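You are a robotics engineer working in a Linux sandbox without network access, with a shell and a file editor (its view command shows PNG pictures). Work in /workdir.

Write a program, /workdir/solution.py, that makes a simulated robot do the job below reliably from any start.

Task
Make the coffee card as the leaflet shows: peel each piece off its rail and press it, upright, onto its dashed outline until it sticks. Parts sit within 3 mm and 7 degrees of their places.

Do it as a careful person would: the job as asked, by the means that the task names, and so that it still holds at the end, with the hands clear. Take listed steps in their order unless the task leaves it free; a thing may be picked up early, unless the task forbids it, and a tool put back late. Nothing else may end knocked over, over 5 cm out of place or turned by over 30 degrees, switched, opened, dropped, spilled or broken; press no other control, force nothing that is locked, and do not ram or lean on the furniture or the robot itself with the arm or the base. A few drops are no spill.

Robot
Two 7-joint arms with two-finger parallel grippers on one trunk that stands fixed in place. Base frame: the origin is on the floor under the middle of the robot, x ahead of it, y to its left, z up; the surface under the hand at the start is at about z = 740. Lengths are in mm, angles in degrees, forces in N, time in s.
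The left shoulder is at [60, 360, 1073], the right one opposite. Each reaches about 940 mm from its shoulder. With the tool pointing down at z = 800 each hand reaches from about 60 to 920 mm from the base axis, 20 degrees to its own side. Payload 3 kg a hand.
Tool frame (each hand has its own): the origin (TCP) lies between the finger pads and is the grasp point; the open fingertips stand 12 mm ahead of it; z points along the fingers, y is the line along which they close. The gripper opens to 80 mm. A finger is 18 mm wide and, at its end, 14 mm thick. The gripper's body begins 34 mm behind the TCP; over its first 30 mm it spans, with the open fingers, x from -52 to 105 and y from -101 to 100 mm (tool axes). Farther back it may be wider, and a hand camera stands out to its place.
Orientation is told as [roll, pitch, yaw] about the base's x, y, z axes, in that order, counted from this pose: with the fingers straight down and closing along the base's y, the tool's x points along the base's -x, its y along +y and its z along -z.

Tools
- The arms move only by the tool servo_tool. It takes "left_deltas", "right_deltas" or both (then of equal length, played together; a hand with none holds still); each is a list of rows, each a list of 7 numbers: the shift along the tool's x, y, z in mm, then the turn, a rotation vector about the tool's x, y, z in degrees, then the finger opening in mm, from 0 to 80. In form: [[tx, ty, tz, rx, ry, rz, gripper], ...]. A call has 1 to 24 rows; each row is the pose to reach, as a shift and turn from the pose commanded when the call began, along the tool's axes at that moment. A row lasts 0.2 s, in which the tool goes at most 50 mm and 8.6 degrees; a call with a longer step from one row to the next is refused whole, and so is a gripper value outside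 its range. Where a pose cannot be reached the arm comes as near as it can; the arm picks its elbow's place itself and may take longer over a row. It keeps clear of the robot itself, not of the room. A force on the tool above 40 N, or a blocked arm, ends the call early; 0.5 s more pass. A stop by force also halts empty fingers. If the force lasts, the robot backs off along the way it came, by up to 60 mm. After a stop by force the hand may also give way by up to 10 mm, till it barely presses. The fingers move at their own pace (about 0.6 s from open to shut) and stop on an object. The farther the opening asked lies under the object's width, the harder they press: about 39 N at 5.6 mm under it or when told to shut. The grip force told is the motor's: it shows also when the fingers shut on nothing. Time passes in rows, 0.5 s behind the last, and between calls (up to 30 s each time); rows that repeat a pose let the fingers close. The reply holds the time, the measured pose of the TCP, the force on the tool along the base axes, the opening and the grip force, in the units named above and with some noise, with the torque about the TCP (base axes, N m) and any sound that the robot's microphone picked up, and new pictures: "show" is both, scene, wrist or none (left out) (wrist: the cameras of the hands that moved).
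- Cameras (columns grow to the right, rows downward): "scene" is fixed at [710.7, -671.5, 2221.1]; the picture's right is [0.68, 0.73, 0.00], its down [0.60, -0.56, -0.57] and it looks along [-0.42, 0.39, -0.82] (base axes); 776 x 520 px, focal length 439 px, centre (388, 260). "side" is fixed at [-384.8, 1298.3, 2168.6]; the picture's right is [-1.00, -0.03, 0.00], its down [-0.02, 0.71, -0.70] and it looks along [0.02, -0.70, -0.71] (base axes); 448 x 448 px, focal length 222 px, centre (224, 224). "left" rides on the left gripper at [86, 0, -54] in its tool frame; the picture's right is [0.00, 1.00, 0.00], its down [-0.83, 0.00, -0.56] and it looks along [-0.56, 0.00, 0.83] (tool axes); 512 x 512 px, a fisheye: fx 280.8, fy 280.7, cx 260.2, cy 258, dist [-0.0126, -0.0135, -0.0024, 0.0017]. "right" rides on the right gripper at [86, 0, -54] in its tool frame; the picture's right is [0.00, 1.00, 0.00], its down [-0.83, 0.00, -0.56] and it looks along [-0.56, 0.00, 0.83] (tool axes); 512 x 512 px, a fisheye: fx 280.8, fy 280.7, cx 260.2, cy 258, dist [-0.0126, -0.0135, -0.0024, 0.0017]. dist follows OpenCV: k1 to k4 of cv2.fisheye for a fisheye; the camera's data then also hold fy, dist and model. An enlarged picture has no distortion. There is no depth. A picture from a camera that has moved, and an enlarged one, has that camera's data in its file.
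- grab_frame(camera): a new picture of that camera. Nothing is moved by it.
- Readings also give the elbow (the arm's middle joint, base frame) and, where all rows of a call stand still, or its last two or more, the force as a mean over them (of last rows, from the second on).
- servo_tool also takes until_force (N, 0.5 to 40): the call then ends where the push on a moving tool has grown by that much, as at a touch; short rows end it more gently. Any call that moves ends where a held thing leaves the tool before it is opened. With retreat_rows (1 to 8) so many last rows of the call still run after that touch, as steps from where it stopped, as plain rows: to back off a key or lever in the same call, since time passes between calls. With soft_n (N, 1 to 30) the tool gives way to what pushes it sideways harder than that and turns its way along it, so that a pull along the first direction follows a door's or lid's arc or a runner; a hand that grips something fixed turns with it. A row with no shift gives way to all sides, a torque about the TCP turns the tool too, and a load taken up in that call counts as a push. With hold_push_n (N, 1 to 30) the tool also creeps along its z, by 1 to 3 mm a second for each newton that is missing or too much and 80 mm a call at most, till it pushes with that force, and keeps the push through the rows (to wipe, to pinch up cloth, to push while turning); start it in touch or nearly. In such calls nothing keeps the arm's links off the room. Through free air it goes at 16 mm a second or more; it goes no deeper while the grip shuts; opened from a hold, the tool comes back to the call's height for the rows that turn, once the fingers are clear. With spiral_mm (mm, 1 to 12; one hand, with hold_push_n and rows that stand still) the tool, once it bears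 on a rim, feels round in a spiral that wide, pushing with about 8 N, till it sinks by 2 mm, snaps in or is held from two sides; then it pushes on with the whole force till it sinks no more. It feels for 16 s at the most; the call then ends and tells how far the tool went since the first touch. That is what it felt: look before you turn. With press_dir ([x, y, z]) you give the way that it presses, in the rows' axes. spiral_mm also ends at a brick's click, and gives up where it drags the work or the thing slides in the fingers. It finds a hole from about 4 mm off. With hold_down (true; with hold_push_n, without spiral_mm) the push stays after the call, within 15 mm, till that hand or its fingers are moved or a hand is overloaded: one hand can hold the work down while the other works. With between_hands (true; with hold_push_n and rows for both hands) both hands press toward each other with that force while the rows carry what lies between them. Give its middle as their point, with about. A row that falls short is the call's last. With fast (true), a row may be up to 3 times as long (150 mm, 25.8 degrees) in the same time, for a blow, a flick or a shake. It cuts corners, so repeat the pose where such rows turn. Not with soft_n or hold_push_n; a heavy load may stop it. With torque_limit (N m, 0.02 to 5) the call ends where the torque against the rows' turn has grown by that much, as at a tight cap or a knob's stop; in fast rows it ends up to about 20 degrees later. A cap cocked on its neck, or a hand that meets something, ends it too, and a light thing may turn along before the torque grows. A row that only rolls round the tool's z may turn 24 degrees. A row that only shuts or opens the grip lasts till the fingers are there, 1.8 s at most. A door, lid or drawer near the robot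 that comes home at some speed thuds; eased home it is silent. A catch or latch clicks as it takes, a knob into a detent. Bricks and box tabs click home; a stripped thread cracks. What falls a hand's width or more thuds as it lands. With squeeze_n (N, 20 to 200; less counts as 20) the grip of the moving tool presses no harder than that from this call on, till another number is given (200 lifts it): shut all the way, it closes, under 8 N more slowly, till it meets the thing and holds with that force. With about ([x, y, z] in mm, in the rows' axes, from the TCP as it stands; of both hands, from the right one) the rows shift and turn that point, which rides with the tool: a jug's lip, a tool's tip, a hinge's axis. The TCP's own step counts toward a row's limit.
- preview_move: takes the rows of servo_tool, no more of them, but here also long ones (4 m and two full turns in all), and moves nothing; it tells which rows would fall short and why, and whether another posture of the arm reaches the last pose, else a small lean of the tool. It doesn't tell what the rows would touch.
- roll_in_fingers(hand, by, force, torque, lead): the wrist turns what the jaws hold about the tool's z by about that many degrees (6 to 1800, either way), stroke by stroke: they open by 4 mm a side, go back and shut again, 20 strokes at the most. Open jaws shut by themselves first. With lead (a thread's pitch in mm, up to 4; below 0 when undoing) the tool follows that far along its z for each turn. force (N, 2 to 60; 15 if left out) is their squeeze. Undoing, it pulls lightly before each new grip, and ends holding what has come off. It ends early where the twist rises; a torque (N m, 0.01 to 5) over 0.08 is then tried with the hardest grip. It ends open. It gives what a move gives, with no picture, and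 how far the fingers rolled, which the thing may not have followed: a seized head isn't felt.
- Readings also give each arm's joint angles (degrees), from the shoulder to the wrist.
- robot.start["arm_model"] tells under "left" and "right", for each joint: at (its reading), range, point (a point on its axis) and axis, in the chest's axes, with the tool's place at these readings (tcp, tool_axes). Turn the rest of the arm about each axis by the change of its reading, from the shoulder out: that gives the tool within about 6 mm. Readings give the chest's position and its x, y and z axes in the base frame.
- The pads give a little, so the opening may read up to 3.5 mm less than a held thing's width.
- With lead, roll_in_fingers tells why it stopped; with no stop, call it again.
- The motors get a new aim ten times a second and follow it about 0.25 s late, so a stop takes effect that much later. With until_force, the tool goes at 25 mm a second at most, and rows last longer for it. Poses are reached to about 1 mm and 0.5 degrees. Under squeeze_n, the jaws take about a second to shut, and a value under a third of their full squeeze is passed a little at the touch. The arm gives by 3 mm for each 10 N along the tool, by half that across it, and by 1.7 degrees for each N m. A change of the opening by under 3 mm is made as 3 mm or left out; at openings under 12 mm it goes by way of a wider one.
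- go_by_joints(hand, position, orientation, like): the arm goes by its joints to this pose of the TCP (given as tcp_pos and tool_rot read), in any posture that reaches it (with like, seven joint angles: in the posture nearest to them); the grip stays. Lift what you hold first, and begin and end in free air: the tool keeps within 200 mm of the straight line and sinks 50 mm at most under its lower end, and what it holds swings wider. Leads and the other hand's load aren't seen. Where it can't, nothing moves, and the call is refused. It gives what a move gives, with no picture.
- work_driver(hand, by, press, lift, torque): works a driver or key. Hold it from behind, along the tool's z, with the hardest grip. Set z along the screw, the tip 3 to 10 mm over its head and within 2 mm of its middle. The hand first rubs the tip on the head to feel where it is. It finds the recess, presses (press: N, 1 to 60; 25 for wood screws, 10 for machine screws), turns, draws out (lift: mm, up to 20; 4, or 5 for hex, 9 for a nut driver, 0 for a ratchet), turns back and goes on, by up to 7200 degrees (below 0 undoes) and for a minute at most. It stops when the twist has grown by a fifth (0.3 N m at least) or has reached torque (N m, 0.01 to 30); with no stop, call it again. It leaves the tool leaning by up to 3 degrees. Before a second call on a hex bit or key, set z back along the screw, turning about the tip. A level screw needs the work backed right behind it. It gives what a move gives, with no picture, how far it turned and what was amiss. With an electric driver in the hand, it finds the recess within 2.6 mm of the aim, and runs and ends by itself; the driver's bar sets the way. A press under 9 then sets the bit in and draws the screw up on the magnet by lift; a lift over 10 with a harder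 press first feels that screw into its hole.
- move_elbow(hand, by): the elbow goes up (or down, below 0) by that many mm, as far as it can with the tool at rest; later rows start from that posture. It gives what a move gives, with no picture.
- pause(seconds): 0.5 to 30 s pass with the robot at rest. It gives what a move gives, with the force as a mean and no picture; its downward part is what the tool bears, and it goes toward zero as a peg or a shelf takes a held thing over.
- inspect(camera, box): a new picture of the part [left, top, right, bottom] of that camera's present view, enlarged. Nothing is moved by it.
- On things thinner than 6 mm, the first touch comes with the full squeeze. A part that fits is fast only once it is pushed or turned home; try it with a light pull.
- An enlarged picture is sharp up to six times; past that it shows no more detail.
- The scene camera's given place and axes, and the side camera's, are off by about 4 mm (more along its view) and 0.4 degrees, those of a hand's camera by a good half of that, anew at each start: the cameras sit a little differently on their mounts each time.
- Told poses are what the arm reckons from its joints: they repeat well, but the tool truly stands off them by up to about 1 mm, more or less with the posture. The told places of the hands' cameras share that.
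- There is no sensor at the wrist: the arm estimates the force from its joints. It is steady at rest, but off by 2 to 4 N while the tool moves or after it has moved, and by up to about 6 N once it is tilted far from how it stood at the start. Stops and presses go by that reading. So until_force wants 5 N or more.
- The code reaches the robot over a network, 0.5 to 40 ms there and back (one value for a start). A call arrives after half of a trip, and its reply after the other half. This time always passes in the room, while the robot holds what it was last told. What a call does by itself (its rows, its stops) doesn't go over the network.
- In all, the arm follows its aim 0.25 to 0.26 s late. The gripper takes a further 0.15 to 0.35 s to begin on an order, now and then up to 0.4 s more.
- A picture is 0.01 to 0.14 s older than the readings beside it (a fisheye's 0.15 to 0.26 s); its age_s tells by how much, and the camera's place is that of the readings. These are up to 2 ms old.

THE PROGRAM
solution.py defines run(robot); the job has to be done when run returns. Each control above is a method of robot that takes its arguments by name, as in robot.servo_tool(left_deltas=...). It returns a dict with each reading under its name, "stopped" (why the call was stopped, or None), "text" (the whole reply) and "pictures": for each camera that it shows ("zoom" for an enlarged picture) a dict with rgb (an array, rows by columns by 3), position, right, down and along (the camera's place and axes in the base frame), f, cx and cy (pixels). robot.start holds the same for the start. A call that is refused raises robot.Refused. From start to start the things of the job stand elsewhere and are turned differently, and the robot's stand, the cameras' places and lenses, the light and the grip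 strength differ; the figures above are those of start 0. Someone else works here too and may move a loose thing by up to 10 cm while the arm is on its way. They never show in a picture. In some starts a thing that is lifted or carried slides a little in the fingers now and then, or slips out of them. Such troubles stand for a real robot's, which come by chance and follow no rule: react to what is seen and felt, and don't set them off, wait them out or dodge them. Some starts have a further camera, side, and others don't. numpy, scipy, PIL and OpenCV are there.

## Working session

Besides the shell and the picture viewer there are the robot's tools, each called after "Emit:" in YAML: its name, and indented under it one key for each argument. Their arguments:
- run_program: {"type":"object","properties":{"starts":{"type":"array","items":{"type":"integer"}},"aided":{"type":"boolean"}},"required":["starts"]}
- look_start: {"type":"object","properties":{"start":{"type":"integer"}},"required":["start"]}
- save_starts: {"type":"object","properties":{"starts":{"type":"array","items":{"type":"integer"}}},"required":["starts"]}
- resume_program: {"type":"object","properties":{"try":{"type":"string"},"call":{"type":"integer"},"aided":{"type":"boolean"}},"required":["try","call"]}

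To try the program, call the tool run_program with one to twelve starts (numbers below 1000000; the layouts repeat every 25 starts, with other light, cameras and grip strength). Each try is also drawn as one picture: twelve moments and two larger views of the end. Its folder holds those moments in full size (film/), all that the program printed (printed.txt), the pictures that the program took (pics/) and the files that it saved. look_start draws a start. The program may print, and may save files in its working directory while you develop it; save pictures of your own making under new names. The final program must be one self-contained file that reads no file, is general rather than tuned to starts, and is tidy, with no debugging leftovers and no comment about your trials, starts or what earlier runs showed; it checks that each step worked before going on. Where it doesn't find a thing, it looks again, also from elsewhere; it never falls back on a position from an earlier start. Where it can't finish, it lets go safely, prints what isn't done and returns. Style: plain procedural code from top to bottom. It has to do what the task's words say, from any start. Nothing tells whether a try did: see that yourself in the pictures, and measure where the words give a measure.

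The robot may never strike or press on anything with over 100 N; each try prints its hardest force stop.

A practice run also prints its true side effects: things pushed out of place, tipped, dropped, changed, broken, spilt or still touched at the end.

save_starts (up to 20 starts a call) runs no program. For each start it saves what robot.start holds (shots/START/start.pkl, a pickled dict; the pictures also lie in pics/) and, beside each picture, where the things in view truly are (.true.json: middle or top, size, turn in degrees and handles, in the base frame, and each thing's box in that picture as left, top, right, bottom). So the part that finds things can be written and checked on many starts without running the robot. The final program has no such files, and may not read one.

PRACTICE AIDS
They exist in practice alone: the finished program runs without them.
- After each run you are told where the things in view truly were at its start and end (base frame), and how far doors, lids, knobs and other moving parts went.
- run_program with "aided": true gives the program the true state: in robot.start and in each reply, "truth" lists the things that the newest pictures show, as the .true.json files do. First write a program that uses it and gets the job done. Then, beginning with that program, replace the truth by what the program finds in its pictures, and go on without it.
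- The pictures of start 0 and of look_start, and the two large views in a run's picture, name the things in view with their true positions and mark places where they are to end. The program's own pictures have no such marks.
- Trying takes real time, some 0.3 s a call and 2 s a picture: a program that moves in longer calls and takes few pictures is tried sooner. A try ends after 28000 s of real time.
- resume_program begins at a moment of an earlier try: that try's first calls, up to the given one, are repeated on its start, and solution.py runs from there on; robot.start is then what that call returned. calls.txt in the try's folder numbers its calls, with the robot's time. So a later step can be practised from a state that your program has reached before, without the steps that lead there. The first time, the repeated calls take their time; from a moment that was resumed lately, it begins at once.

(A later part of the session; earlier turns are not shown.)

Emit:
resume_program:
  try: "021_start2"
  call: 416

```text
start 2: the program ran to its end; ended at 775 s after 157 calls; force stops 0; side effects: none; picture: runs/025_start2/film.png
truly, at the start (base frame, mm): tan ribbed panel middle [680.0, 285.0, 760.0], turned -90.0 degrees; white lower panel middle [585.0, 285.0, 760.0], turned -90.0 degrees; red cup cutout middle [595.0, -165.0, 761.0], turned -90.0 degrees; steam cutout middle [680.0, -166.0, 761.0], turned -90.0 degrees; teal cup cutout middle [595.0, -220.0, 761.0], turned -90.0 degrees; steam cutout middle [680.0, -221.0, 761.0], turned -90.0 degrees; yellow cup cutout middle [595.0, -110.0, 761.0], turned -90.0 degrees; steam cutout middle [680.0, -111.0, 761.0], turned -90.0 degrees; oval coffee label middle [770.0, 330.0, 761.0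], turned -90.0 degrees; pink greeting banner middle [770.0, 240.0, 761.0], turned -90.0 degrees; large brown card middle [680.0, 60.0, 751.0], turned -90.0 degrees; green project board middle [680.0, 60.0, 749.0], turned -90.0 degrees
truly, at the end (base frame, mm): tan ribbed panel middle [708.0, 61.0, 753.0], turned -90.0 degrees; white lower panel middle [646.0, 61.0, 753.0], turned -91.0 degrees; red cup cutout middle [653.0, 126.0, 755.0], turned -91.0 degrees; steam cutout middle [699.0, -3.0, 755.0], turned -90.0 degrees; small heart cutout middle [650.0, -2.0, 758.0], turned -90.0 degrees; teal cup cutout middle [651.0, 33.0, 755.0], turned -90.0 degrees; steam cutout middle [699.0, 34.0, 755.0], turned -90.0 degrees; small heart cutout middle [652.0, 35.0, 758.0], turned -90.0 degrees; yellow cup cutout middle [651.0, -4.0, 755.0], turned -91.0 degrees; steam cutout middle [699.0, 128.0, 755.0], turned -90.0 degrees; small heart cutout middle [653.0, 128.0, 758.0], turned -90.0 degrees; oval coffee label middle [650.0, 79.0, 755.0], turned -90.0 degrees; pink greeting banner middle [719.0, 81.0, 755.0], turned -91.0 degrees
as left oval -0.6: card 0.0 F1.2 | 0.8: card 0.1 F0.3 | 1.8: card -0.5 F0.9 | 3.3: card -0.5 F0.3 | -0.8: card -0.2 F1.4 | -1.6: card -0.1 F0.2 | -2.3: card -0.1 F0.6
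as left heart 0.3: card 0.0 F0.8 | 0.2: card 0.0 F0.8 | 1.7: card -0.1 F0.5 | 2.6: card -0.2 F0.4 | -0.5: card -0.3 F-0.2 | -1.3: card -0.3 F-0.4 | -2.7: card -0.3 F-0.1
as left teal cup 0.1: card 0.0 F-0.9 | 0.1: card 0.0 F-0.9 | 1.5: card 0.3 F-0.8 | 2.9: card 0.2 F-1.1 | -0.6: card 0.1 F0.3 | -1.7: card 0.0 F-0.0 | -2.4: card -0.0 F-0.8
as left banner -0.4: card 0.0 F-0.4 | 1.1: card -0.0 F-0.5 | 1.1: card -0.1 F-0.5 | 2.5: card -0.0 F-0.5 | -1.1: card 0.0 F1.1 | -1.1: card 0.1 F1.1 | -2.4: card -0.3 F1.3
oval 0: z-0.1 F-0.4 g18 p41 | 4: z3.9 F0.2 g18 p42
after lifting oval 0.3: card 0.0 F0.9 | 0.3: card 0.0 F0.9 | 0.9: card -0.2 F0.3 | 2.4: card -0.6 F0.3 | -0.5: card 0.2 F1.6 | -1.3: card 0.1 F2.0 | -2.6: card -0.0 F1.3
```

```bash
cd /workdir; cat build.sh; wc -l src/*.py; cat src/head.py src/shapes.py
```

```text
cd /workdir
python3 - "$@" <<'PY'
import sys
parts=['head','shapes','geo','match','things','arms','job']
s='\n\n\n'.join(open(f'src/{p}.py').read().strip('\n') for p in parts)+'\n'
open('main.py','w').write(s)
for x in sys.argv[1:]: s+=open(f'src/{x}.py').read()
open('solution.py','w').write(s)
PY
python3 -c "import solution"
  170 src/arms.py
   89 src/devtail.py
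    8 src/exp1.py
   52 src/exptail.py
   63 src/geo.py
    9 src/head.py
  290 src/job.py
   24 src/lifttail.py
  118 src/match.py
   96 src/shapes.py
   98 src/things.py
 1017 total
"""Makes the coffee card: peels every piece off its rail and presses it onto its dashed outline."""
from types import SimpleNamespace

import cv2
import numpy as np
from scipy.ndimage import map_coordinates
from scipy.optimize import minimize
from scipy.spatial.transform import Rotation

# ---------------------------------------------------------------- the pieces, in mm, anticlockwise

def ellipse(u, v, a, b):
    return [(u + a * np.cos(t), v + b * np.sin(t)) for t in np.linspace(0, 2 * np.pi, 49)]


def rectangle(a, b):
    return [(-a, -b), (a, -b), (a, b), (-a, b), (-a, -b)]


def mirrored(half):
    return half + [(-u, v) for u, v in half[::-1]]


CUP = [(-13, -14), (10.4, -14), (12, -13.6), (13.1, -12.4), (13.5, -10.6), (13.1, -8.2), (13.6, -6), (15.3, -3.3),
       (16.2, 1.1), (16, 4), (15.1, 6.3), (14.1, 7.5), (11.5, 9.4), (9.7, 12), (6.8, 13.2), (1.9, 13.9), (-3.8, 14),
       (-9, 13.5), (-13, 12.3), (-14.2, 10.5), (-11.9, -2.7), (-12.2, -5.5), (-13.6, -7.4), (-15.6, -8.9),
       (-16.2, -11.3), (-15.2, -13.2), (-13, -14)]
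HANDLE = [(6.6, -5.7), (8.5, -5.9), (10.5, -5.2), (12.3, -3.2), (13.5, -0.8), (13.9, 1.8), (13.2, 4.7), (11.9, 6.1),
          (10.4, 6.5), (8.6, 6)]
SAUCER = [(-13.8, -9.3), (-14.8, -11), (-13.8, -12.5), (11.1, -12.5), (12.1, -11), (11.1, -9.3), (-13.8, -9.3)]
CUP_PRINT = [(line, inset, 1, 1) for line, inset in (
    (ellipse(-1.75, 10.5, 11.05, 2.25), 0), ([(-12.7, 10.3), (-9.3, -9.3)], 0), ([(5.8, -9.3), (9.2, 10.3)], 0),
    (SAUCER, 0), (HANDLE, -1.1), (HANDLE, 1.1))]
STEAM = [(-2.5, -14.8), (2.5, -14.9), (3.9, -14.3), (5.7, -12.7), (7.2, -10.7), (7.8, -8.6), (7.6, -6.6), (6.1, -3.2),
         (5.6, -0.8), (5.8, 1.4), (6.9, 4.2), (6.9, 5.8), (6.3, 6.9), (3.4, 9.6), (2.6, 10.9), (1.6, 13.6), (0, 14.8),
         (-1.6, 14.8), (-3.3, 13.6), (-6, 8.3), (-7.3, 5), (-7.7, 1.1), (-7, -1.5), (-4.9, -5.6), (-4.4, -7),
         (-4.2, -9.2), (-4.7, -12.2), (-4.1, -13.8), (-2.5, -14.8)]
STEAM_PRINT = [(line, inset, 1, 1) for inset in (-0.87, 0.87) for line in (
    [(-0.8, 12), (-3.5, 7), (-4.7, 4), (-5, 1.5), (-4.2, -1), (-1.5, -5), (-0.4, -7.3), (-0.3, -9), (-1.8, -12)],
    [(4.2, 5), (2.4, 3.3), (1.3, 1), (1.2, -0.8), (2, -2.8), (4.2, -5.8), (4.9, -8), (4.4, -10), (2.2, -12)])]
HEART = mirrored([(0, -6.1), (0.5, -5.9), (1.6, -4.2), (5, -1), (6.2, 0.6), (6.7, 2.4), (6.4, 3.8), (5.5, 5), (4, 6),
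                  (2.5, 6.1), (1.1, 5.6), (0, 4.7)])
BANNER = mirrored([(0, -8), (30, -8), (26, 0), (30, 8), (0, 8)])


def kind(outline, thickness, tint=None, plain=(), across="", marks=(), ink=1, symmetric=False):
    """tint: log of red and blue over green, found at the plain spots; across: axes to grip along."""
    outline = np.array(outline, float)
    return SimpleNamespace(outline=outline, half=np.abs(outline).max(0), thickness=thickness, tint=tint,
                           plain=np.array(plain, float), across=across, marks=marks, ink=ink,
                           swing=90 if symmetric else 180)


def cup_kind(tint):
    return kind(CUP, 3, tint, [(-8, -6), (4, -6), (-9, 6), (6, 6), (-2, 6.5)], "v", CUP_PRINT)


def panel_kind(tint):
    return kind(rectangle(84, 28), 2, tint, [(u, v) for u in range(-80, 81, 10) for v in (-25, 24)], "v")


KINDS = {
    "card": kind(rectangle(89, 63.5), 1, ink=-1),
    "white panel": panel_kind((0.05, -0.06)),
    "tan panel": panel_kind((0.17, -0.27)),
    "yellow cup": cup_kind((0.27, -1.06)),
    "teal cup": cup_kind((-0.79, -0.12)),
    "red cup": cup_kind((1.07, -0.12)),
    "banner": kind(BANNER, 3, (0.43, 0.03), [(u, v) for u in (-20, 0, 20) for v in (-5.5, 5.5)], "v", symmetric=True),
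    "oval": kind(ellipse(0, 0, 25, 13), 3, (0.4, -0.3), ellipse(0, 0, 21, 10), "v", symmetric=True),
    "steam": kind(STEAM, 3, (0.07, -0.11), [(0, 7), (1, 9), (-1.5, 3), (-1.5, -1), (2, -7)], "u", STEAM_PRINT),
    "heart": kind(HEART, 3, (0.1, -0.07), [(0, 0), (-3, 2.5), (3, 2.5)], "vu"),
}

# The leaflet's order: each piece, what it goes on, and the middle of its dashed outline there.
LEAFLET = [
    ("white panel", "card", 0, -30.5), ("tan panel", "card", 0, 30.5),
    ("yellow cup", "white panel", 64.7, 5.5), ("teal cup", "white panel", 27.8, 5.5),
    ("red cup", "white panel", -65.1, 5.5),
    ("banner", "tan panel", -19.7, 11.5), ("oval", "white panel", -18.4, 5.5),
    ("steam", "tan panel", -66.6, -8.6), ("steam", "tan panel", 26.6, -8.6), ("steam", "tan panel", 63.6, -8.6),
    ("heart", "red cup", -1.8, -0.5), ("heart", "teal cup", -1.8, -0.5), ("heart", "yellow cup", -1.8, -0.5),
]
DASH_INSET = 0.8
TABLE_TOP = 740.0
BOARD = np.array([640.0, 280.0])
BOARD_HEIGHT = 11.0
RAIL_HEIGHT = 8.0
RAIL_WIDTH = 7.0

# The robot. PAD is the outline of an open finger's pad as its camera sees it: ahead, sideways and above the TCP.
PAD = np.array([(7.6, 47.9, 5.6), (-9.6, 47.9, 5.6), (-9.7, 49.2, 5.6), (-7.1, 50.3, -11.4), (-6.4, 39.9, -11.9),
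                (-2.5, 40.3, -12.9), (0.6, 41.5, -12.9), (2.5, 40.3, -12.9), (5.9, 40.5, -12.9), (9.4, 40.6, -10.4),
                (9.7, 40.6, -6.9), (7.1, 41, -2.9), (9.9, 40.6, -2.4), (7.2, 39.5, 5.6), (7.6, 47.9, 5.6)])
SIDES = {"left": 1, "right": -1}
POINTING_DOWN = np.diag([-1.0, 1.0, -1.0])
CAMERA_AXES = ("right", "down", "along")
TIP = 12.4
TIP_WIDTH = 17.0
REACH = 803.0
WRIST = 170.0

HOVER = 25.0
PRESS_FORCE = 12.0
FAIR_FIT, GOOD_FIT, SURE_FIT = 0.28, 0.45, 0.68
```

```bash
cd /workdir; cat src/arms.py src/job.py
```

```text
# ---------------------------------------------------------------- the arms
# A hand's pose is the point between its fingertips and its yaw; lean tips it away from its camera.

def tool_axes(angles):
    return Rotation.from_euler("xyz", angles, degrees=True).as_matrix() @ POINTING_DOWN


def tool(job, hand):
    return np.array(job.reading[hand + "_tcp_pos"], float), tool_axes(job.reading[hand + "_tool_rot"])


def tips_of(position, axes):
    return np.r_[position + TIP * axes[:, 2], np.degrees(np.arctan2(-axes[0, 1], axes[1, 1]))]


def hand_pose(job, hand):
    return tips_of(*tool(job, hand))


def raised(pose, by):
    return pose + [0, 0, by, 0]


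def at_height(pose, height):
    return raised(pose, height - pose[2])


def sag(lean, width=TIP_WIDTH):
    """How far the middle of a leaning fingertip stays above a support of that width."""
    return width / 2 * np.sin(np.radians(lean))


def play(job, hand, rows, **options):
    """Runs rows of six numbers; False if the call was stopped."""
    rows = [[*map(float, row), float(job.opening[hand])] for row in rows]
    job.reading = job.robot.servo_tool(**{hand + "_deltas": rows}, **options)
    return not job.reading["stopped"]


def move(job, hand, pose, step=40.0, rest=1, **options):
    """Goes straight to a pose and stays there for some rows; False if it was stopped or fell short."""
    position, axes = job.aim[hand]
    goal = tool_axes([0, -job.lean[hand], pose[3]])
    way = pose[:3] - TIP * goal[:, 2] - position
    turn = Rotation.from_matrix(axes.T @ goal).as_rotvec(degrees=True)
    count = min(int(max(np.linalg.norm(way) / step, np.linalg.norm(turn) / 8)) + 1, 24 - rest)
    rows = [np.r_[axes.T @ way, turn] * min(k / count, 1) for k in range(1, count + rest + 1)]
    through = play(job, hand, rows, **options)

    # Rows count from the pose last commanded: keep track of it, and let the readings draw out what drifts.
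    gone = tool(job, hand)[0] - position
    part = 1.0 if through else np.clip(gone @ way / (way @ way + 1e-9), 0, 1)
    miss = gone - part * way
    if np.linalg.norm(miss[:2]) > 5:
        job.aim[hand] = tool(job, hand)
        return False
    job.aim[hand] = (position + part * way + 0.25 * miss * (np.linalg.norm(miss) < 2.5),
                     axes @ Rotation.from_rotvec(part * turn, degrees=True).as_matrix())
    return through


def move_to_height(job, hand, height, **options):
    """Goes straight up or down."""
    return move(job, hand, at_height(tips_of(*job.aim[hand]), height), **options)


def touch_down(job, hand, height):
    """Goes down gently to that height or until something is touched; True if it touched."""
    return not move_to_height(job, hand, height, step=1.2, rest=0, until_force=5.5)


def set_fingers(job, hand, opening):
    job.opening[hand] = min(opening, 80.0)
    play(job, hand, np.zeros((2, 6)))


def lift_clear(job, hand):
    """Rises straight up to where the fingertips pass over everything on the board."""
    if hand_pose(job, hand)[2] < job.mat + HOVER - 5:
        move_to_height(job, hand, job.mat + HOVER + 5, step=10.0)


def park(job, hand):
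    if hand not in job.parked:
        lift_clear(job, hand)
        job.lean[hand] = 0.0
        move(job, hand, np.array([*job.shoulder[hand][:2] + [400, 120 * SIDES[hand]], job.mat + 250, 0]))
        job.parked.add(hand)


def travel(job, hand, pose, lean, step=40.0):
    """Takes a hand to a pose above the board, with the other hand out of the way."""
    for other in SIDES.keys() - {hand}:
        park(job, other)
    job.parked.discard(hand)
    lift_clear(job, hand)
    job.lean[hand] = lean
    for _ in range(3):
        if move(job, hand, pose, step, rest=3) and np.linalg.norm((hand_pose(job, hand) - pose)[:3]) < 2:
            return True
        job.aim[hand] = tool(job, hand)
        if job.reading["stopped"]:
            break
    return False


def ways_to_hold(job, poses, across):
    """The ways for one hand to have a piece at all these poses, as (cost, hand, yaw to the piece, lean)."""
    for hand, side in SIDES.items():
        for rank, axis in enumerate(across):
            for yaw in (0, 180) if axis == "v" else (90, -90):
                twist = max(abs(wrapped(pose[3] + yaw + 45 * side)) for pose in poses)
                for lean in (0, 5, 10, 15):
                    back = WRIST * np.sin(np.radians(lean))
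                    spare = REACH - max(
                        np.linalg.norm(pose[:2] - turned([back, 0], pose[3] + yaw) - job.shoulder[hand][:2])
                        for pose in poses)
                    cost = lean + 4 * rank + max(twist - 60, 0) / 3 + max(12 - spare, 0) - spare / 100
                    if spare > 0:
                        yield cost, hand, yaw, lean


# ---------------------------------------------------------------- the hand cameras

def pad_model(eye):
    parts = []
    for outline in (PAD, PAD * [1, -1, 1]):
        for start, end in zip(outline[:-1], outline[1:]):
            along = np.diff(seen_at(eye, np.array([start, end]), 0.0), axis=0)[0]
            count = int(2 * np.linalg.norm(along))
            parts.append(np.c_[np.linspace(start, end, count, endpoint=False),
                               np.tile([*turned(along, 90), 1, 0], (count, 1))])
    return np.vstack(parts)


def calibrate(job, hand):
    """Works out where the hand's camera truly sits, from where it sees the pads of the open fingers."""
    picture = job.robot.grab_frame(camera=hand)["pictures"][hand]
    position, axes = tool(job, hand)
    mount = dict(picture, position=axes.T @ (picture["position"] - position),
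                 **{axis: axes.T @ picture[axis] for axis in CAMERA_AXES})
    level = dict(mount, **{key: POINTING_DOWN @ mount[key] for key in ("position", *CAMERA_AXES)})
    score, pads = match([level], lambda pose, eye: pad_model(eye), np.zeros(4), 10, 0, 10)[0]
    job.mount[hand], job.mount_error[hand] = mount, POINTING_DOWN @ pads[:3]
    return score > GOOD_FIT


def take_picture(job, hand, points=None):
    """A picture from the hand's camera, enlarged around the points if there are any."""
    position, axes = tool(job, hand)
    error = axes @ job.mount_error[hand]
    if points is None:
        picture = job.robot.grab_frame(camera=hand)["pictures"][hand]
    else:
        mount = job.mount[hand]
        pixels = project(dict(mount, position=position + axes @ mount["position"] - error,
                              **{axis: axes @ mount[axis] for axis in CAMERA_AXES}), points)
        size = min(mount["rgb"].shape[:2])
        low, high = pixels.min(0).clip(0, size), pixels.max(0).clip(0, size)
        half = max((high - low).max() / 2, size / 12)
        middle = ((low + high) / 2).clip(half, size - half)
        box = [int(edge) for edge in (*middle - half, *middle + half)]
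        picture = job.robot.inspect(camera=hand, box=box)["pictures"]["zoom"]
    tips, gap = hand_pose(job, hand), job.reading[hand + "_finger_gap"] / 2 + 2
    blind = [(tips, (-13, gap), (1e4, 1e4)), (tips, (-13, -1e4), (1e4, -gap)), (tips, (100, -1e4), (1e4, 1e4))]
    return dict(picture, position=picture["position"] - error, blind=blind)


def corners(pose, half):
    return on_face(pose, rectangle(*half))
# ---------------------------------------------------------------- the job

def overlook(job, hand):
    """Brings the hand's camera high over the board, trying from several places. False if the board isn't seen."""
    for elsewhere in ([0, 0], [0, 200], [0, -200], [-100, 0]):
        middle = job.board[:2] + elsewhere
        for _ in range(2):
            travel(job, hand, np.array([min(middle[0], 750) - 20, middle[1], job.mat + 310, 0]), 0.0)
            board, whole = find_board(take_picture(job, hand), job.mat)
            if board is None:
                break
            if whole and np.linalg.norm(board[:2] - middle) < 70:
                job.board = board
                return True
            middle = board[:2]
    return False


def survey(job, hand):
    """Looks over the whole board for the card and for every piece that isn't stuck on yet. False without the card."""
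    if not overlook(job, hand):
        return False
    pictures = [take_picture(job, hand, corners(compose(job.board, np.r_[BOARD * [u, v], 0, 0]), BOARD / [5.6, 3.6]))
                for u in (0, -1 / 3, 1 / 3) for v in (-1 / 4, 1 / 4)]
    for reach, swing, least in ((40, 3, SURE_FIT), (110, 15, GOOD_FIT)):
        score, card = fit(pictures, job.card, raised(job.board, 1), reach, swing, depth=6, count=2)[0]
        if score > least:
            job.card_pose = brought_to(pictures[0], card, job.mat + 1)
            names = {piece.name for piece in job.pieces if not piece.stuck}
            job.loose = {name: find_loose(job, pictures, name) for name in names}
            return True
    return False


def find_loose(job, pictures, name):
    """The poses of the loose pieces of one kind: upright as on their rails or, failing that, turned any way."""
    same = [piece for piece in job.pieces if piece.name == name]
    taken = [pose_on_card(job, piece) for piece in same if piece.stuck]
    piece, poses = same[-1], []
    guess = raised(job.board, RAIL_HEIGHT + piece.kind.thickness)
    for swing, depth, least in ((3, 2.5, SURE_FIT), (20, 8, SURE_FIT), (piece.kind.swing, 8, GOOD_FIT)):
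        if len(taken + poses) < len(same):
            for pose in find(pictures, piece, guess, BOARD / 2, swing, depth, len(same) + 6, least):
                pose = brought_to(pictures[0], pose, guess[2])
                if all(np.linalg.norm((pose - other)[:2]) > 12 for other in taken + poses):
                    poses.append(pose)
    return poses[:len(same) - len(taken)]


def choose(job, piece):
    """Which loose piece to take for this outline, one astray on the card first, and by which hand, yaw and lean."""
    place = pose_on_card(job, piece)
    ways = [(not over_card(job, pose), cost, index, hand, yaw, lean)
            for index, pose in enumerate(job.loose.get(piece.name, ()))
            for cost, hand, yaw, lean in ways_to_hold(job, [pose, place], piece.kind.across)]
    return min(ways)[2:] if ways else None


def holding(job, hand, width):
    return abs(job.reading[hand + "_finger_gap"] - width + 0.5) < 2.5 and job.reading[hand + "_grip_force"] > 5


def hover(job, hand, pose, yaw, lean, width):
    """Brings the open fingers over a piece, ready to take it."""
    job.opening[hand] = width + 6
    return travel(job, hand, at_height(pose + [0, 0, 0, yaw], job.mat + RAIL_HEIGHT + HOVER), lean)


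def pick_up(job, piece, pose, hand, yaw, width):
    """Pinches the piece by its edges and peels it off. Gives its pose relative to the hand, or None."""
    thickness, grasp, lean = piece.kind.thickness, np.array([0, 0, 0, yaw]), job.lean[hand]
    picture = take_picture(job, hand, corners(pose, piece.kind.half + 15))
    fits = find([picture], piece, at_height(pose, job.mat + 5 + thickness), 14, 8, depth=6)
    if not fits:
        return None
    on_rail = fits[0][2] - thickness - job.mat > RAIL_HEIGHT / 2 and not over_card(job, fits[0])
    pose = brought_to(picture, fits[0], job.mat + (RAIL_HEIGHT if on_rail else 3) + thickness)

    # The fingertips feel for what the piece lies on; where they straddle its rail, they find the mat.
    move(job, hand, raised(compose(pose, grasp), 10), step=12.0, rest=0)
    move_to_height(job, hand, pose[2] + 2 + sag(lean), step=5.0, rest=0, until_force=8)
    if not touch_down(job, hand, job.mat - 6):
        return None
    touch = hand_pose(job, hand)[2]
    if on_rail and touch - sag(lean) > job.mat + RAIL_HEIGHT / 2:
        bottom = touch - sag(lean, RAIL_WIDTH)
    else:
        bottom = touch - sag(lean) + RAIL_HEIGHT * on_rail
    if on_rail and abs(bottom - RAIL_HEIGHT - job.mat) < 1.5:
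        job.mat = bottom - RAIL_HEIGHT
    pose = brought_to(picture, fits[0], bottom + thickness)

    move(job, hand, at_height(compose(pose, grasp), max(bottom - 0.5, touch + 0.2)), step=4.0, rest=0)
    set_fingers(job, hand, width + 2)
    set_fingers(job, hand, width - 2)
    held = relative(hand_pose(job, hand), pose)
    if not holding(job, hand, width):
        return None
    move_to_height(job, hand, bottom + 4, step=1.5, rest=0)
    move_to_height(job, hand, job.mat + RAIL_HEIGHT + HOVER, step=8.0, rest=0)
    return held if holding(job, hand, width) else None


def picture_of_outline(job, hand, piece, pose):
    """A picture of the piece at that pose and of the parent around its outline."""
    limit = piece.parent.kind.half + 8
    around = (piece.slot[:2] + np.array(rectangle(*piece.kind.half + 45))).clip(-limit, limit)
    return take_picture(job, hand, np.vstack([on_face(pose_on_card(job, piece.parent), around),
                                              corners(pose, piece.kind.half + 6)]))


def find_parent(job, picture, piece, leave_out=None):
    """Finds what the piece goes on, and with it where the card lies now. False if it isn't seen."""
    guess = pose_on_card(job, piece.parent)
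    parent = track(picture, piece.parent, guess, 3, GOOD_FIT, leave_out)
    if parent is not None:
        job.card_pose = compose(parent, relative(guess, job.card_pose))
    return parent is not None


def find_held(job, picture, piece, hand, held):
    """The piece's pose relative to the hand, as it may have slid. Marks what the piece hides in the picture."""
    tips = hand_pose(job, hand)
    pose = track(picture, piece, compose(tips, held), 12, FAIR_FIT)
    held = held if pose is None else relative(tips, pose)
    picture["blind"].append((raised(compose(tips, held), -1.5), -piece.kind.half - 3, piece.kind.half + 3))
    return held


def release_pose(job, piece, held, hand):
    """Where the hand has the piece right over its outline, with neither it nor the fingertips quite touching."""
    pose = compose(pose_on_card(job, piece), inverse(held))
    return at_height(pose, max(pose[2], pose_on_card(job, piece.parent)[2] + sag(job.lean[hand])) + 0.6)


def line_up(job, piece, held, hand, width):
    """Carries the piece low to its outline and looks at both; for a card that has moved it looks from higher up.

    Gives the piece's pose relative to the hand, or None if it slipped out or was put back for want of the outline.
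    """
    origin = hand_pose(job, hand)
    for height in (HOVER, HOVER + 15, 5 * HOVER, HOVER):
        travel(job, hand, raised(release_pose(job, piece, held, hand), height), job.lean[hand], step=25.0)
        if not holding(job, hand, width):
            return None
        if height < 2 * HOVER:
            picture = picture_of_outline(job, hand, piece, compose(hand_pose(job, hand), held))
            held = find_held(job, picture, piece, hand, held)
            if find_parent(job, picture, piece):
                return held
        else:
            picture = take_picture(job, hand)
            find_held(job, picture, piece, hand, held)
            score, card = fit([picture], job.card, pose_on_card(job, job.card), 120, 15, count=5)[0]
            job.card_pose = card if score > GOOD_FIT else job.card_pose
    travel(job, hand, origin, job.lean[hand], step=25.0)
    touch_down(job, hand, job.mat + RAIL_HEIGHT / 2)
    return None


def lay_down(job, piece, held, hand, width):
    """Lowers the piece, makes sure that it hasn't slid in the fingers, and sets it on its outline."""
    move(job, hand, raised(release_pose(job, piece, held, hand), 14), step=8.0, rest=0)
    for _ in range(3):
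        move(job, hand, raised(release_pose(job, piece, held, hand), 3.5), step=4.0, rest=2)
        if not holding(job, hand, width):
            return False
        picture = take_picture(job, hand, corners(compose(hand_pose(job, hand), held), piece.kind.half + 12))
        now = find_held(job, picture, piece, hand, held)
        if close_to(now, held, 1.2, 3):
            break
        held = now
    move(job, hand, release_pose(job, piece, held, hand), step=1.2, rest=0, until_force=5.5)
    return True


def transfer(job, piece, pose, hand, yaw, width):
    """Takes the piece from where it lies to its outline. The fingers end open and clear, whatever happens."""
    held = pick_up(job, piece, pose, hand, yaw, width)
    if held is not None:
        held = line_up(job, piece, held, hand, width)
    laid = held is not None and lay_down(job, piece, held, hand, width)
    set_fingers(job, hand, width + 6)
    move_to_height(job, hand, job.mat + RAIL_HEIGHT + HOVER, step=8.0, rest=2)
    return laid


def check_place(job, piece, hand):
    """Measures how the piece lies on its parent, from a second place if need be. False if either isn't seen."""
    piece.offset = None
    for _ in range(2):
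        picture = picture_of_outline(job, hand, piece, pose_on_card(job, piece))
        if find_parent(job, picture, piece, leave_out=piece):
            for pose in find([picture], piece, pose_on_card(job, piece), 10, 15):
                piece.offset = relative(pose_on_card(job, piece.parent), pose)
                return True
        job.opening[hand] = 80.0
        move(job, hand, compose(hand_pose(job, hand), np.array([0, 0, 15, 0])), step=10.0, rest=3)
    return False


def push(job, hand, spot):
    """Presses on one spot until the force is felt, and rises again. False if it isn't."""
    move(job, hand, raised(spot, 10), step=20.0, rest=0)
    move(job, hand, raised(spot, 3), step=4.0, rest=2)
    idle, force = job.reading[hand + "_ft_force"][2], 0.0
    if touch_down(job, hand, spot[2] - 7) and hand_pose(job, hand)[2] > spot[2] - 1.8:
        # A yielding arm slides outward under load; aiming a little inward keeps the fingertips on the spot.
        inward = job.shoulder[hand][:2] - spot[:2]
        direction = np.array([*0.25 * inward / np.linalg.norm(inward), -1, 0])
        surface = tips_of(*job.aim[hand])
        for depth in (7.5, 9.5, 11.5):
            if force < PRESS_FORCE:
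                move(job, hand, surface + depth * direction, step=1.2, rest=5)
                force = job.reading[hand + "_ft_force"][2] - idle
        move(job, hand, surface, step=2.5, rest=0)
    move_to_height(job, hand, spot[2] + 10, step=5.0, rest=0)
    return force >= PRESS_FORCE


def press(job, piece, hand, yaw):
    """Presses the piece on with the shut fingertips, a long one at three spots. True if all were pressed."""
    pose, pressed = pose_on_card(job, piece), True
    set_fingers(job, hand, 0.0)
    for u in (0, -45, 45) if piece.kind.half[0] > 60 else (0,):
        spot = compose(pose, np.array([u, 0, 0, 0]))
        lean = job.lean[hand] = min((way for way in ways_to_hold(job, [spot], "uv") if way[1:3] == (hand, yaw)),
                                    default=[15])[-1]
        fingertips = compose(compose(spot, np.array([0, 0, sag(lean), yaw])), np.array([4 * (lean > 0), 0, 0, 0]))
        pressed &= push(job, hand, fingertips) or push(job, hand, fingertips)
    job.opening[hand] = min(2 * piece.kind.half.max() + 10, 80.0)
    move(job, hand, compose(pose, np.array([0, 0, HOVER, yaw])), step=20.0, rest=3)
    return pressed


def add_piece(job, piece):
    """Gets one piece onto its outline and sticks it on; where a step fails, looks over the board and tries anew."""
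    hand, lies_off = "left", False
    for attempt in range(8):
        way, seen = choose(job, piece), False
        if way:
            index, hand, yaw, lean = way
            pose = job.loose[piece.name].pop(index)
            width = 2 * piece.kind.half[1 if yaw % 180 == 0 else 0]
            there = not lies_off and close_to(pose, pose_on_card(job, piece), 6, 10)
            seen = (hover(job, hand, pose, yaw, lean, width)
                    and (there or transfer(job, piece, pose, hand, yaw, width)) and check_place(job, piece, hand))
        lies_off = seen and not close_to(piece.offset, piece.slot, min(1.9 + 0.3 * attempt, 2.7), 4 + 0.3 * attempt)
        if lies_off:
            job.loose[piece.name].append(pose_on_card(job, piece))
        elif seen and press(job, piece, hand, yaw) and check_place(job, piece, hand):
            piece.stuck = True
            return True
        else:
            survey(job, hand)
        piece.offset = None
    return False


def run(robot):
    start = robot.start
    card = new_piece("card")
    pieces = []
    for name, onto, u, v in LEAFLET:
        pieces.append(new_piece(name, next(piece for piece in [card, *pieces] if piece.name == onto), (u, v)))
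    shoulder = {hand: np.array(start["chest position"])
                + np.array(start["arm_model"][hand]["point"][0]) @ np.array(start["chest axes"]) for hand in SIDES}
    between_hands = (np.array(start["left_tcp_pos"]) + start["right_tcp_pos"]) / 2
    job = SimpleNamespace(robot=robot, reading=start, shoulder=shoulder, card=card, pieces=pieces, card_pose=None,
                          loose={}, mat=TABLE_TOP + BOARD_HEIGHT, board=between_hands + [150, 0, 0], parked=set(),
                          opening=dict.fromkeys(SIDES, 80.0), lean=dict.fromkeys(SIDES, 0.0), mount={}, mount_error={})
    job.aim = {hand: tool(job, hand) for hand in SIDES}
    try:
        for hand in SIDES:
            if not calibrate(job, hand):
                park(job, hand)
                calibrate(job, hand)
        if survey(job, "left") or survey(job, "right"):
            for piece in pieces:
                if not add_piece(job, piece):
                    break
    except robot.Refused as refusal:
        print("The robot refused a move:", refusal)
    for hand in SIDES:
        park(job, hand)
    for piece in pieces:
        if not piece.stuck:
            print(f"Not done: the {piece.name} isn't stuck on the {piece.parent.name}.")
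        elif not close_to(piece.offset, piece.slot, 3, 7):
            print(f"Not done: the {piece.name} sticks off its outline.")
```

```bash
cd /workdir; cat src/geo.py src/match.py src/things.py
```

```text
# ---------------------------------------------------------------- geometry
# A pose is [x, y, z, turn] of a level face; u runs to its right and v to its top.

def turned(points, degrees):
    c, s = np.cos(np.radians(degrees)), np.sin(np.radians(degrees))
    return np.asarray(points, float) @ np.array([[c, s], [-s, c]])


def wrapped(degrees):
    return (degrees + 180.0) % 360.0 - 180.0


def on_face(pose, points):
    """Points (u, v) of a face, in the frame that its pose is given in."""
    flat = turned(points, pose[3]) + pose[:2]
    return np.concatenate([flat, np.full(flat.shape[:-1] + (1,), pose[2])], -1)


def compose(pose, offset):
    return np.r_[on_face(pose, offset[:2]) + [0, 0, offset[2]], wrapped(pose[3] + offset[3])]


def relative(pose, other):
    return np.r_[turned(other[:2] - pose[:2], -pose[3]), other[2] - pose[2], wrapped(other[3] - pose[3])]


def inverse(offset):
    return relative(offset, np.zeros(4))


def close_to(pose, other, distance, angle):
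    return np.linalg.norm((pose - other)[:2]) < distance and abs(wrapped(pose[3] - other[3])) < angle


def sampled(line, inset=0.0):
    """Points half a millimetre apart along a polyline, and the normals to its right."""
    line = np.asarray(line, float).reshape(-1, 2)
    run = np.r_[0, np.cumsum(np.hypot(*np.diff(line, axis=0).T))]
    def at(s):
        return np.c_[np.interp(s, run, line[:, 0]), np.interp(s, run, line[:, 1])]
    s = np.arange(0.25, run[-1], 0.5)
    normals = turned(at(s + 0.4) - at(s - 0.4), -90)
    normals /= np.linalg.norm(normals, axis=1, keepdims=True)
    return at(s) - inset * normals, normals


def project(picture, points):
    rays = np.asarray(points, float) - picture["position"]
    x, y, z = (rays @ np.asarray(picture[axis]) for axis in ("right", "down", "along"))
    if picture.get("model") == "fisheye":
        radius = np.maximum(np.hypot(x, y), 1e-9)
        angle = np.arctan2(radius, z)
        gain = angle * np.polyval([*picture["dist"][::-1], 1.0], angle ** 2) / radius
    else:
        gain = 1.0 / np.maximum(z, 1e-6)
    return np.stack([picture["cx"] + picture["f"] * x * gain,
                     picture["cy"] + picture.get("fy", picture["f"]) * y * gain], -1)


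def seen_at(eye, points, height):
    """Where the sight lines from the eye through the points cross a level plane."""
    rays = points - eye
    return eye[:2] + rays[..., :2] * ((height - eye[2]) / rays[..., 2:])
# ---------------------------------------------------------------- matching edges and dashed lines
# A model is a set of points (u, v, height), each with its normal and two weights: for an edge between
# two colours, and for a drawn line (1 if dark, -1 if light).

def in_sight(picture, points):
    """False for points that the fingers, or the piece in them, hide."""
    clear = np.ones(points.shape[:-1], bool)
    for pose, low, high in picture.get("blind", ()):
        spot = turned(seen_at(picture["position"], points, pose[2]) - pose[:2], -pose[3])
        clear &= ((spot < low) | (spot > high)).any(-1)
    return clear


def colours_at(pictures, points):
    """The colours of a grid of points, each from the first picture that shows it, and which are shown."""
    colours = np.zeros(points.shape, np.float32)
    shown = np.zeros(points.shape[:-1], bool)
    for picture in pictures:
        pixels = project(picture, points).astype(np.float32)
        fresh = ((pixels > 1) & (pixels < np.array(picture["rgb"].shape[1::-1]) - 2)).all(-1)
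        fresh &= in_sight(picture, points) & ~shown
        smooth = cv2.GaussianBlur(picture["rgb"].astype(np.float32), (0, 0), 0.6)
        colours[fresh] = cv2.remap(smooth, pixels, None, cv2.INTER_CUBIC)[fresh].clip(0)
        shown |= fresh
    return colours, shown


def top_view(pictures, pose, half, scale):
    """The pictures laid out flat on a face, at scale pixels a millimetre and half pixels to each side."""
    u, v = np.meshgrid(*(np.arange(-h, h + 1) / scale for h in half))
    return colours_at(pictures, on_face(pose, np.stack([u, v], -1)))


def edge_field(view, covered, scale):
    """Edges and dark lines as doubled-angle vectors, the contrast around them, and where both hold."""
    width = max(0.3 * scale, 0.7)
    smooth = cv2.GaussianBlur(np.log(view + 30), (0, 0), width)
    du, dv = (cv2.Sobel(smooth, cv2.CV_32F, *order) * (scale / 8) for order in ((1, 0), (0, 1)))
    uu, uv, vv = (cv2.Sobel(smooth.sum(2), cv2.CV_32F, *order) * (scale ** 2 / 20)
                  for order in ((2, 0), (1, 1), (0, 2)))
    slope = np.sqrt((du * du + dv * dv).sum(2)) + 1e-6
    field = np.dstack([(du * du - dv * dv).sum(2) / slope, (2 * du * dv).sum(2) / slope, uu - vv, 2 * uv])
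    known = cv2.erode(covered.astype(np.uint8), np.ones((3, 3), np.uint8), iterations=int(3 * width) + 2)
    field *= known[..., None]
    energy = cv2.GaussianBlur((field ** 2).sum(2), (0, 0), 1.5 * width)
    grain = 2 * np.median(energy[known > 0]) if known.any() else 0.0
    return field, np.sqrt(energy + np.float32(grain + 1e-4))[..., None], known[..., None].astype(np.float32)


def values_at(image, pixels):
    return np.stack([map_coordinates(image[..., i], pixels.T[::-1], order=1) for i in range(image.shape[2])], -1)


def spread(limit, step):
    """Evenly spaced values such that all between -limit and limit lie within half a step of one."""
    count = max(int(np.ceil(2 * limit / step)), 1)
    return (np.arange(count) - (count - 1) / 2) * 2 * limit / count


def match(pictures, model_at, guess, reach, swing, depth, count=1):
    """Fits model_at(pose, eye) to pictures from one eye, within reach (mm), swing (degrees) and depth (mm) of the guess.

    Gives the best few fits as (score, pose); a score near 1 means that all visible edges agree.
    """
    eye = np.asarray(pictures[0]["position"])

    def laid(model, offset):
        points = on_face(compose(guess, offset), model[:, :2]) + model[:, :3] * [0, 0, 1]
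        spots = turned(seen_at(eye, points, guess[2]) - guess[:2], -guess[3])
        angle = 2 * (np.arctan2(model[:, 4], model[:, 3]) + np.radians(offset[3]))
        direction = np.c_[np.cos(angle), np.sin(angle)]
        return spots, np.c_[direction * model[:, 5:6], direction * model[:, 6:]]

    def placed(u, v, rise, turn):
        """The offset from the guess of a model that is seen at (u, v) and lies rise higher on that sight line."""
        to_eye = relative(guess, np.r_[eye, 0])[:3] - [u, v, 0]
        return np.r_[np.array([u, v, 0]) + to_eye / to_eye[2] * np.clip(rise, -1.4 * depth, 1.4 * depth), turn]

    def agreement(field, model, values):
        spots, wanted = laid(model, placed(*values))
        return (values_at(field, spots * scale + half) * wanted).sum(1)

    model = model_at(guess, eye)
    size = np.abs(model[:, :2]).max()
    rise_step, turn_step = 1.4 * (eye[2] - guess[2]) / size, min(5.0, np.degrees(1.4 / size))
    trials = [(rise, turn) for rise in spread(depth, rise_step) for turn in spread(swing, turn_step)]
    layouts = [laid(model, placed(0, 0, *trial)) for trial in trials]
    span = np.ceil(2 * np.max([np.abs(spots).max(0) for spots, _ in layouts], 0)).astype(int) + 4
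    slack = np.ceil(2 * np.broadcast_to(reach, 2)).astype(int)
    fine = int(np.clip(450 // (span + slack).max(), 1, 4))
    scale, half = 2 * fine, (span + slack) * fine
    field, contrast, known = edge_field(*top_view(pictures, guess, half, scale), scale)
    level, sharp = field / contrast, field / np.sqrt(contrast)
    rough = np.ascontiguousarray(cv2.GaussianBlur(level, (0, 0), 0.3 * scale)[::fine, ::fine])

    best = np.full(2 * slack[::-1] + 1, -np.inf, np.float32)
    best_trial = np.zeros(best.shape, int)
    for index, (spots, wanted) in enumerate(layouts):
        template = np.zeros((*(2 * span[::-1] + 1), 4), np.float32)
        np.add.at(template, tuple((np.rint(2 * spots).astype(int) + span).T[::-1]), wanted)
        votes = cv2.matchTemplate(rough, template, cv2.TM_CCORR)
        best_trial[votes > best] = index
        best = np.maximum(best, votes)

    fits = []
    units = np.array([0.4, 0.4, min(rise_step, depth) / 3, turn_step / 3])
    options = dict(initial_simplex=np.eye(5)[:, 1:], xatol=0.05, fatol=0.1)
    for _ in range(count):
        row, column = np.unravel_index(best.argmax(), best.shape)
        values = np.array([(column - slack[0]) / 2, (row - slack[1]) / 2, *trials[best_trial[row, column]]])
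        cv2.circle(best, (int(column), int(row)), int(min(20, slack.max() // 2)), -1e9, -1)
        model = model_at(compose(guess, placed(*values)), eye)
        values += units * minimize(lambda k: -agreement(sharp, model, values + k * units).sum(), np.zeros(4),
                                   method="Nelder-Mead", options=options).x
        visible = values_at(known, laid(model, placed(*values))[0] * scale + half).sum()
        score = np.minimum(agreement(level, model, values), 1).sum() / max(visible, min(0.6 * len(model), 250))
        fits.append((score, compose(guess, placed(*values))))
    return sorted(fits, key=lambda fit: -fit[0])
# ---------------------------------------------------------------- finding the pieces

def new_piece(name, parent=None, slot=(0, 0)):
    """slot: where it belongs on its parent; offset: where it was last seen there, once it is laid down."""
    piece = SimpleNamespace(name=name, kind=KINDS[name], parent=parent, children=[], offset=None, stuck=False,
                            slot=np.array([*slot, KINDS[name].thickness, 0.0]))
    if parent:
        parent.children.append(piece)
    return piece


def pose_on_card(job, piece):
    """Where the card, or a piece on it, is expected; for a piece not yet laid down, its outline."""
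    if piece.parent is None:
        return np.array([job.card_pose[0], job.card_pose[1], job.mat + piece.kind.thickness, job.card_pose[3]])
    return compose(pose_on_card(job, piece.parent), piece.slot if piece.offset is None else piece.offset)


def over_card(job, pose):
    return (np.abs(relative(job.card_pose, pose)[:2]) < job.card.kind.half + 5).all()


def strokes(line, inset=0.0, edge=1, ink=0):
    points, normals = sampled(line, inset)
    return np.c_[points, np.zeros(len(points)), normals, np.tile([edge, ink], (len(points), 1))]


def model_of(piece, pose, eye, leave_out=None):
    """A piece's edges as the eye sees them, with its print, its free outlines and the pieces on it."""
    rim = strokes(piece.kind.outline)
    facing = ((relative(pose, np.r_[eye, 0])[:2] - rim[:, :2]) * rim[:, 3:5]).sum(1) > 0.25 * (eye[2] - pose[2])
    parts = [rim, rim[facing] - [0, 0, piece.kind.thickness, 0, 0, 0, 0]]
    parts += [strokes(*mark) for mark in piece.kind.marks]
    for child in piece.children:
        if child is leave_out:
            continue
        if child.stuck:
            offset, part = child.offset, model_of(child, compose(pose, child.offset), eye, leave_out)
        else:
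            offset, part = child.slot * [1, 1, 0, 1], strokes(child.kind.outline, DASH_INSET, 0, piece.kind.ink)
        parts.append(np.c_[on_face(offset, part[:, :2]) + part[:, :3] * [0, 0, 1],
                           turned(part[:, 3:5], offset[3]), part[:, 5:]])
    return np.vstack(parts)


def looks_like(pictures, piece, pose):
    """Whether the face has the piece's colour and stands out, which a mere dashed outline doesn't."""
    around = sampled(piece.kind.outline, -2.0)[0]
    shades = []
    for points in (piece.kind.plain, around):
        colours, shown = colours_at(pictures, on_face(pose, points)[None])
        if not shown.any():
            return False
        shades.append(np.log(colours[shown] + 20))
    face = np.median(shades[0], 0)
    return (np.linalg.norm(face[[0, 2]] - face[1] - piece.kind.tint) < 0.4
            and np.percentile(np.linalg.norm(shades[1] - face, axis=1), 70) > 0.25)


def fit(pictures, piece, guess, reach, swing, depth=0.0, count=1, leave_out=None):
    """The best fits of a piece near the guess as (score, pose); with depth, its apparent size sets its height."""
    return match(pictures, lambda pose, eye: model_of(piece, pose, eye, leave_out), guess, reach, swing, depth, count)


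def find(pictures, piece, guess, reach, swing, depth=0.0, count=1, least=GOOD_FIT):
    """The poses of the fits that are good in shape and colour, the best first."""
    return [pose for score, pose in fit(pictures, piece, guess, reach, swing, depth, count)
            if score > least and looks_like(pictures, piece, pose)]


def track(picture, piece, guess, swing, least, leave_out=None):
    """The pose of a partly hidden piece, or None. Farther from the guess it has to fit clearly better."""
    near_score, near = fit([picture], piece, guess, 2.5, swing, leave_out=leave_out)[0]
    far_score, far = fit([picture], piece, guess, 12, swing, count=3, leave_out=leave_out)[0]
    if far_score > max(near_score + 0.1, GOOD_FIT):
        return far
    return near if near_score > least else None


def brought_to(picture, pose, height):
    """A fitted pose, slid along its sight line to a height that is known better."""
    return np.r_[seen_at(picture["position"], pose[:3], height), height, pose[3]]


def find_board(picture, height):
    """The pose of the green board in a wide picture, and whether all of it is in view."""
    under = np.array([*picture["position"][:2], height, 0.0])
    view, shown = top_view([picture], under, (300, 300), 0.5)
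    red, green, blue = np.log(view + 20).transpose(2, 0, 1)
    mask = shown & (green - red > 0.17) & (green > blue - 0.05)
    mask = cv2.morphologyEx(mask.astype(np.uint8), cv2.MORPH_OPEN, np.ones((3, 3), np.uint8))
    blobs = cv2.findContours(mask, cv2.RETR_EXTERNAL, cv2.CHAIN_APPROX_SIMPLE)[0]
    if not blobs or max(map(cv2.contourArea, blobs)) < 2000:
        return None, False
    middle, size, angle = cv2.minAreaRect(max(blobs, key=cv2.contourArea))
    angle += 90 * (size[0] < size[1])
    pose = compose(under, np.array([2 * (middle[0] - 300), 2 * (middle[1] - 300), 0, angle % 180 - 180]))
    return pose, np.abs(2 * np.sort(size)[::-1] - BOARD).max() < 40
```

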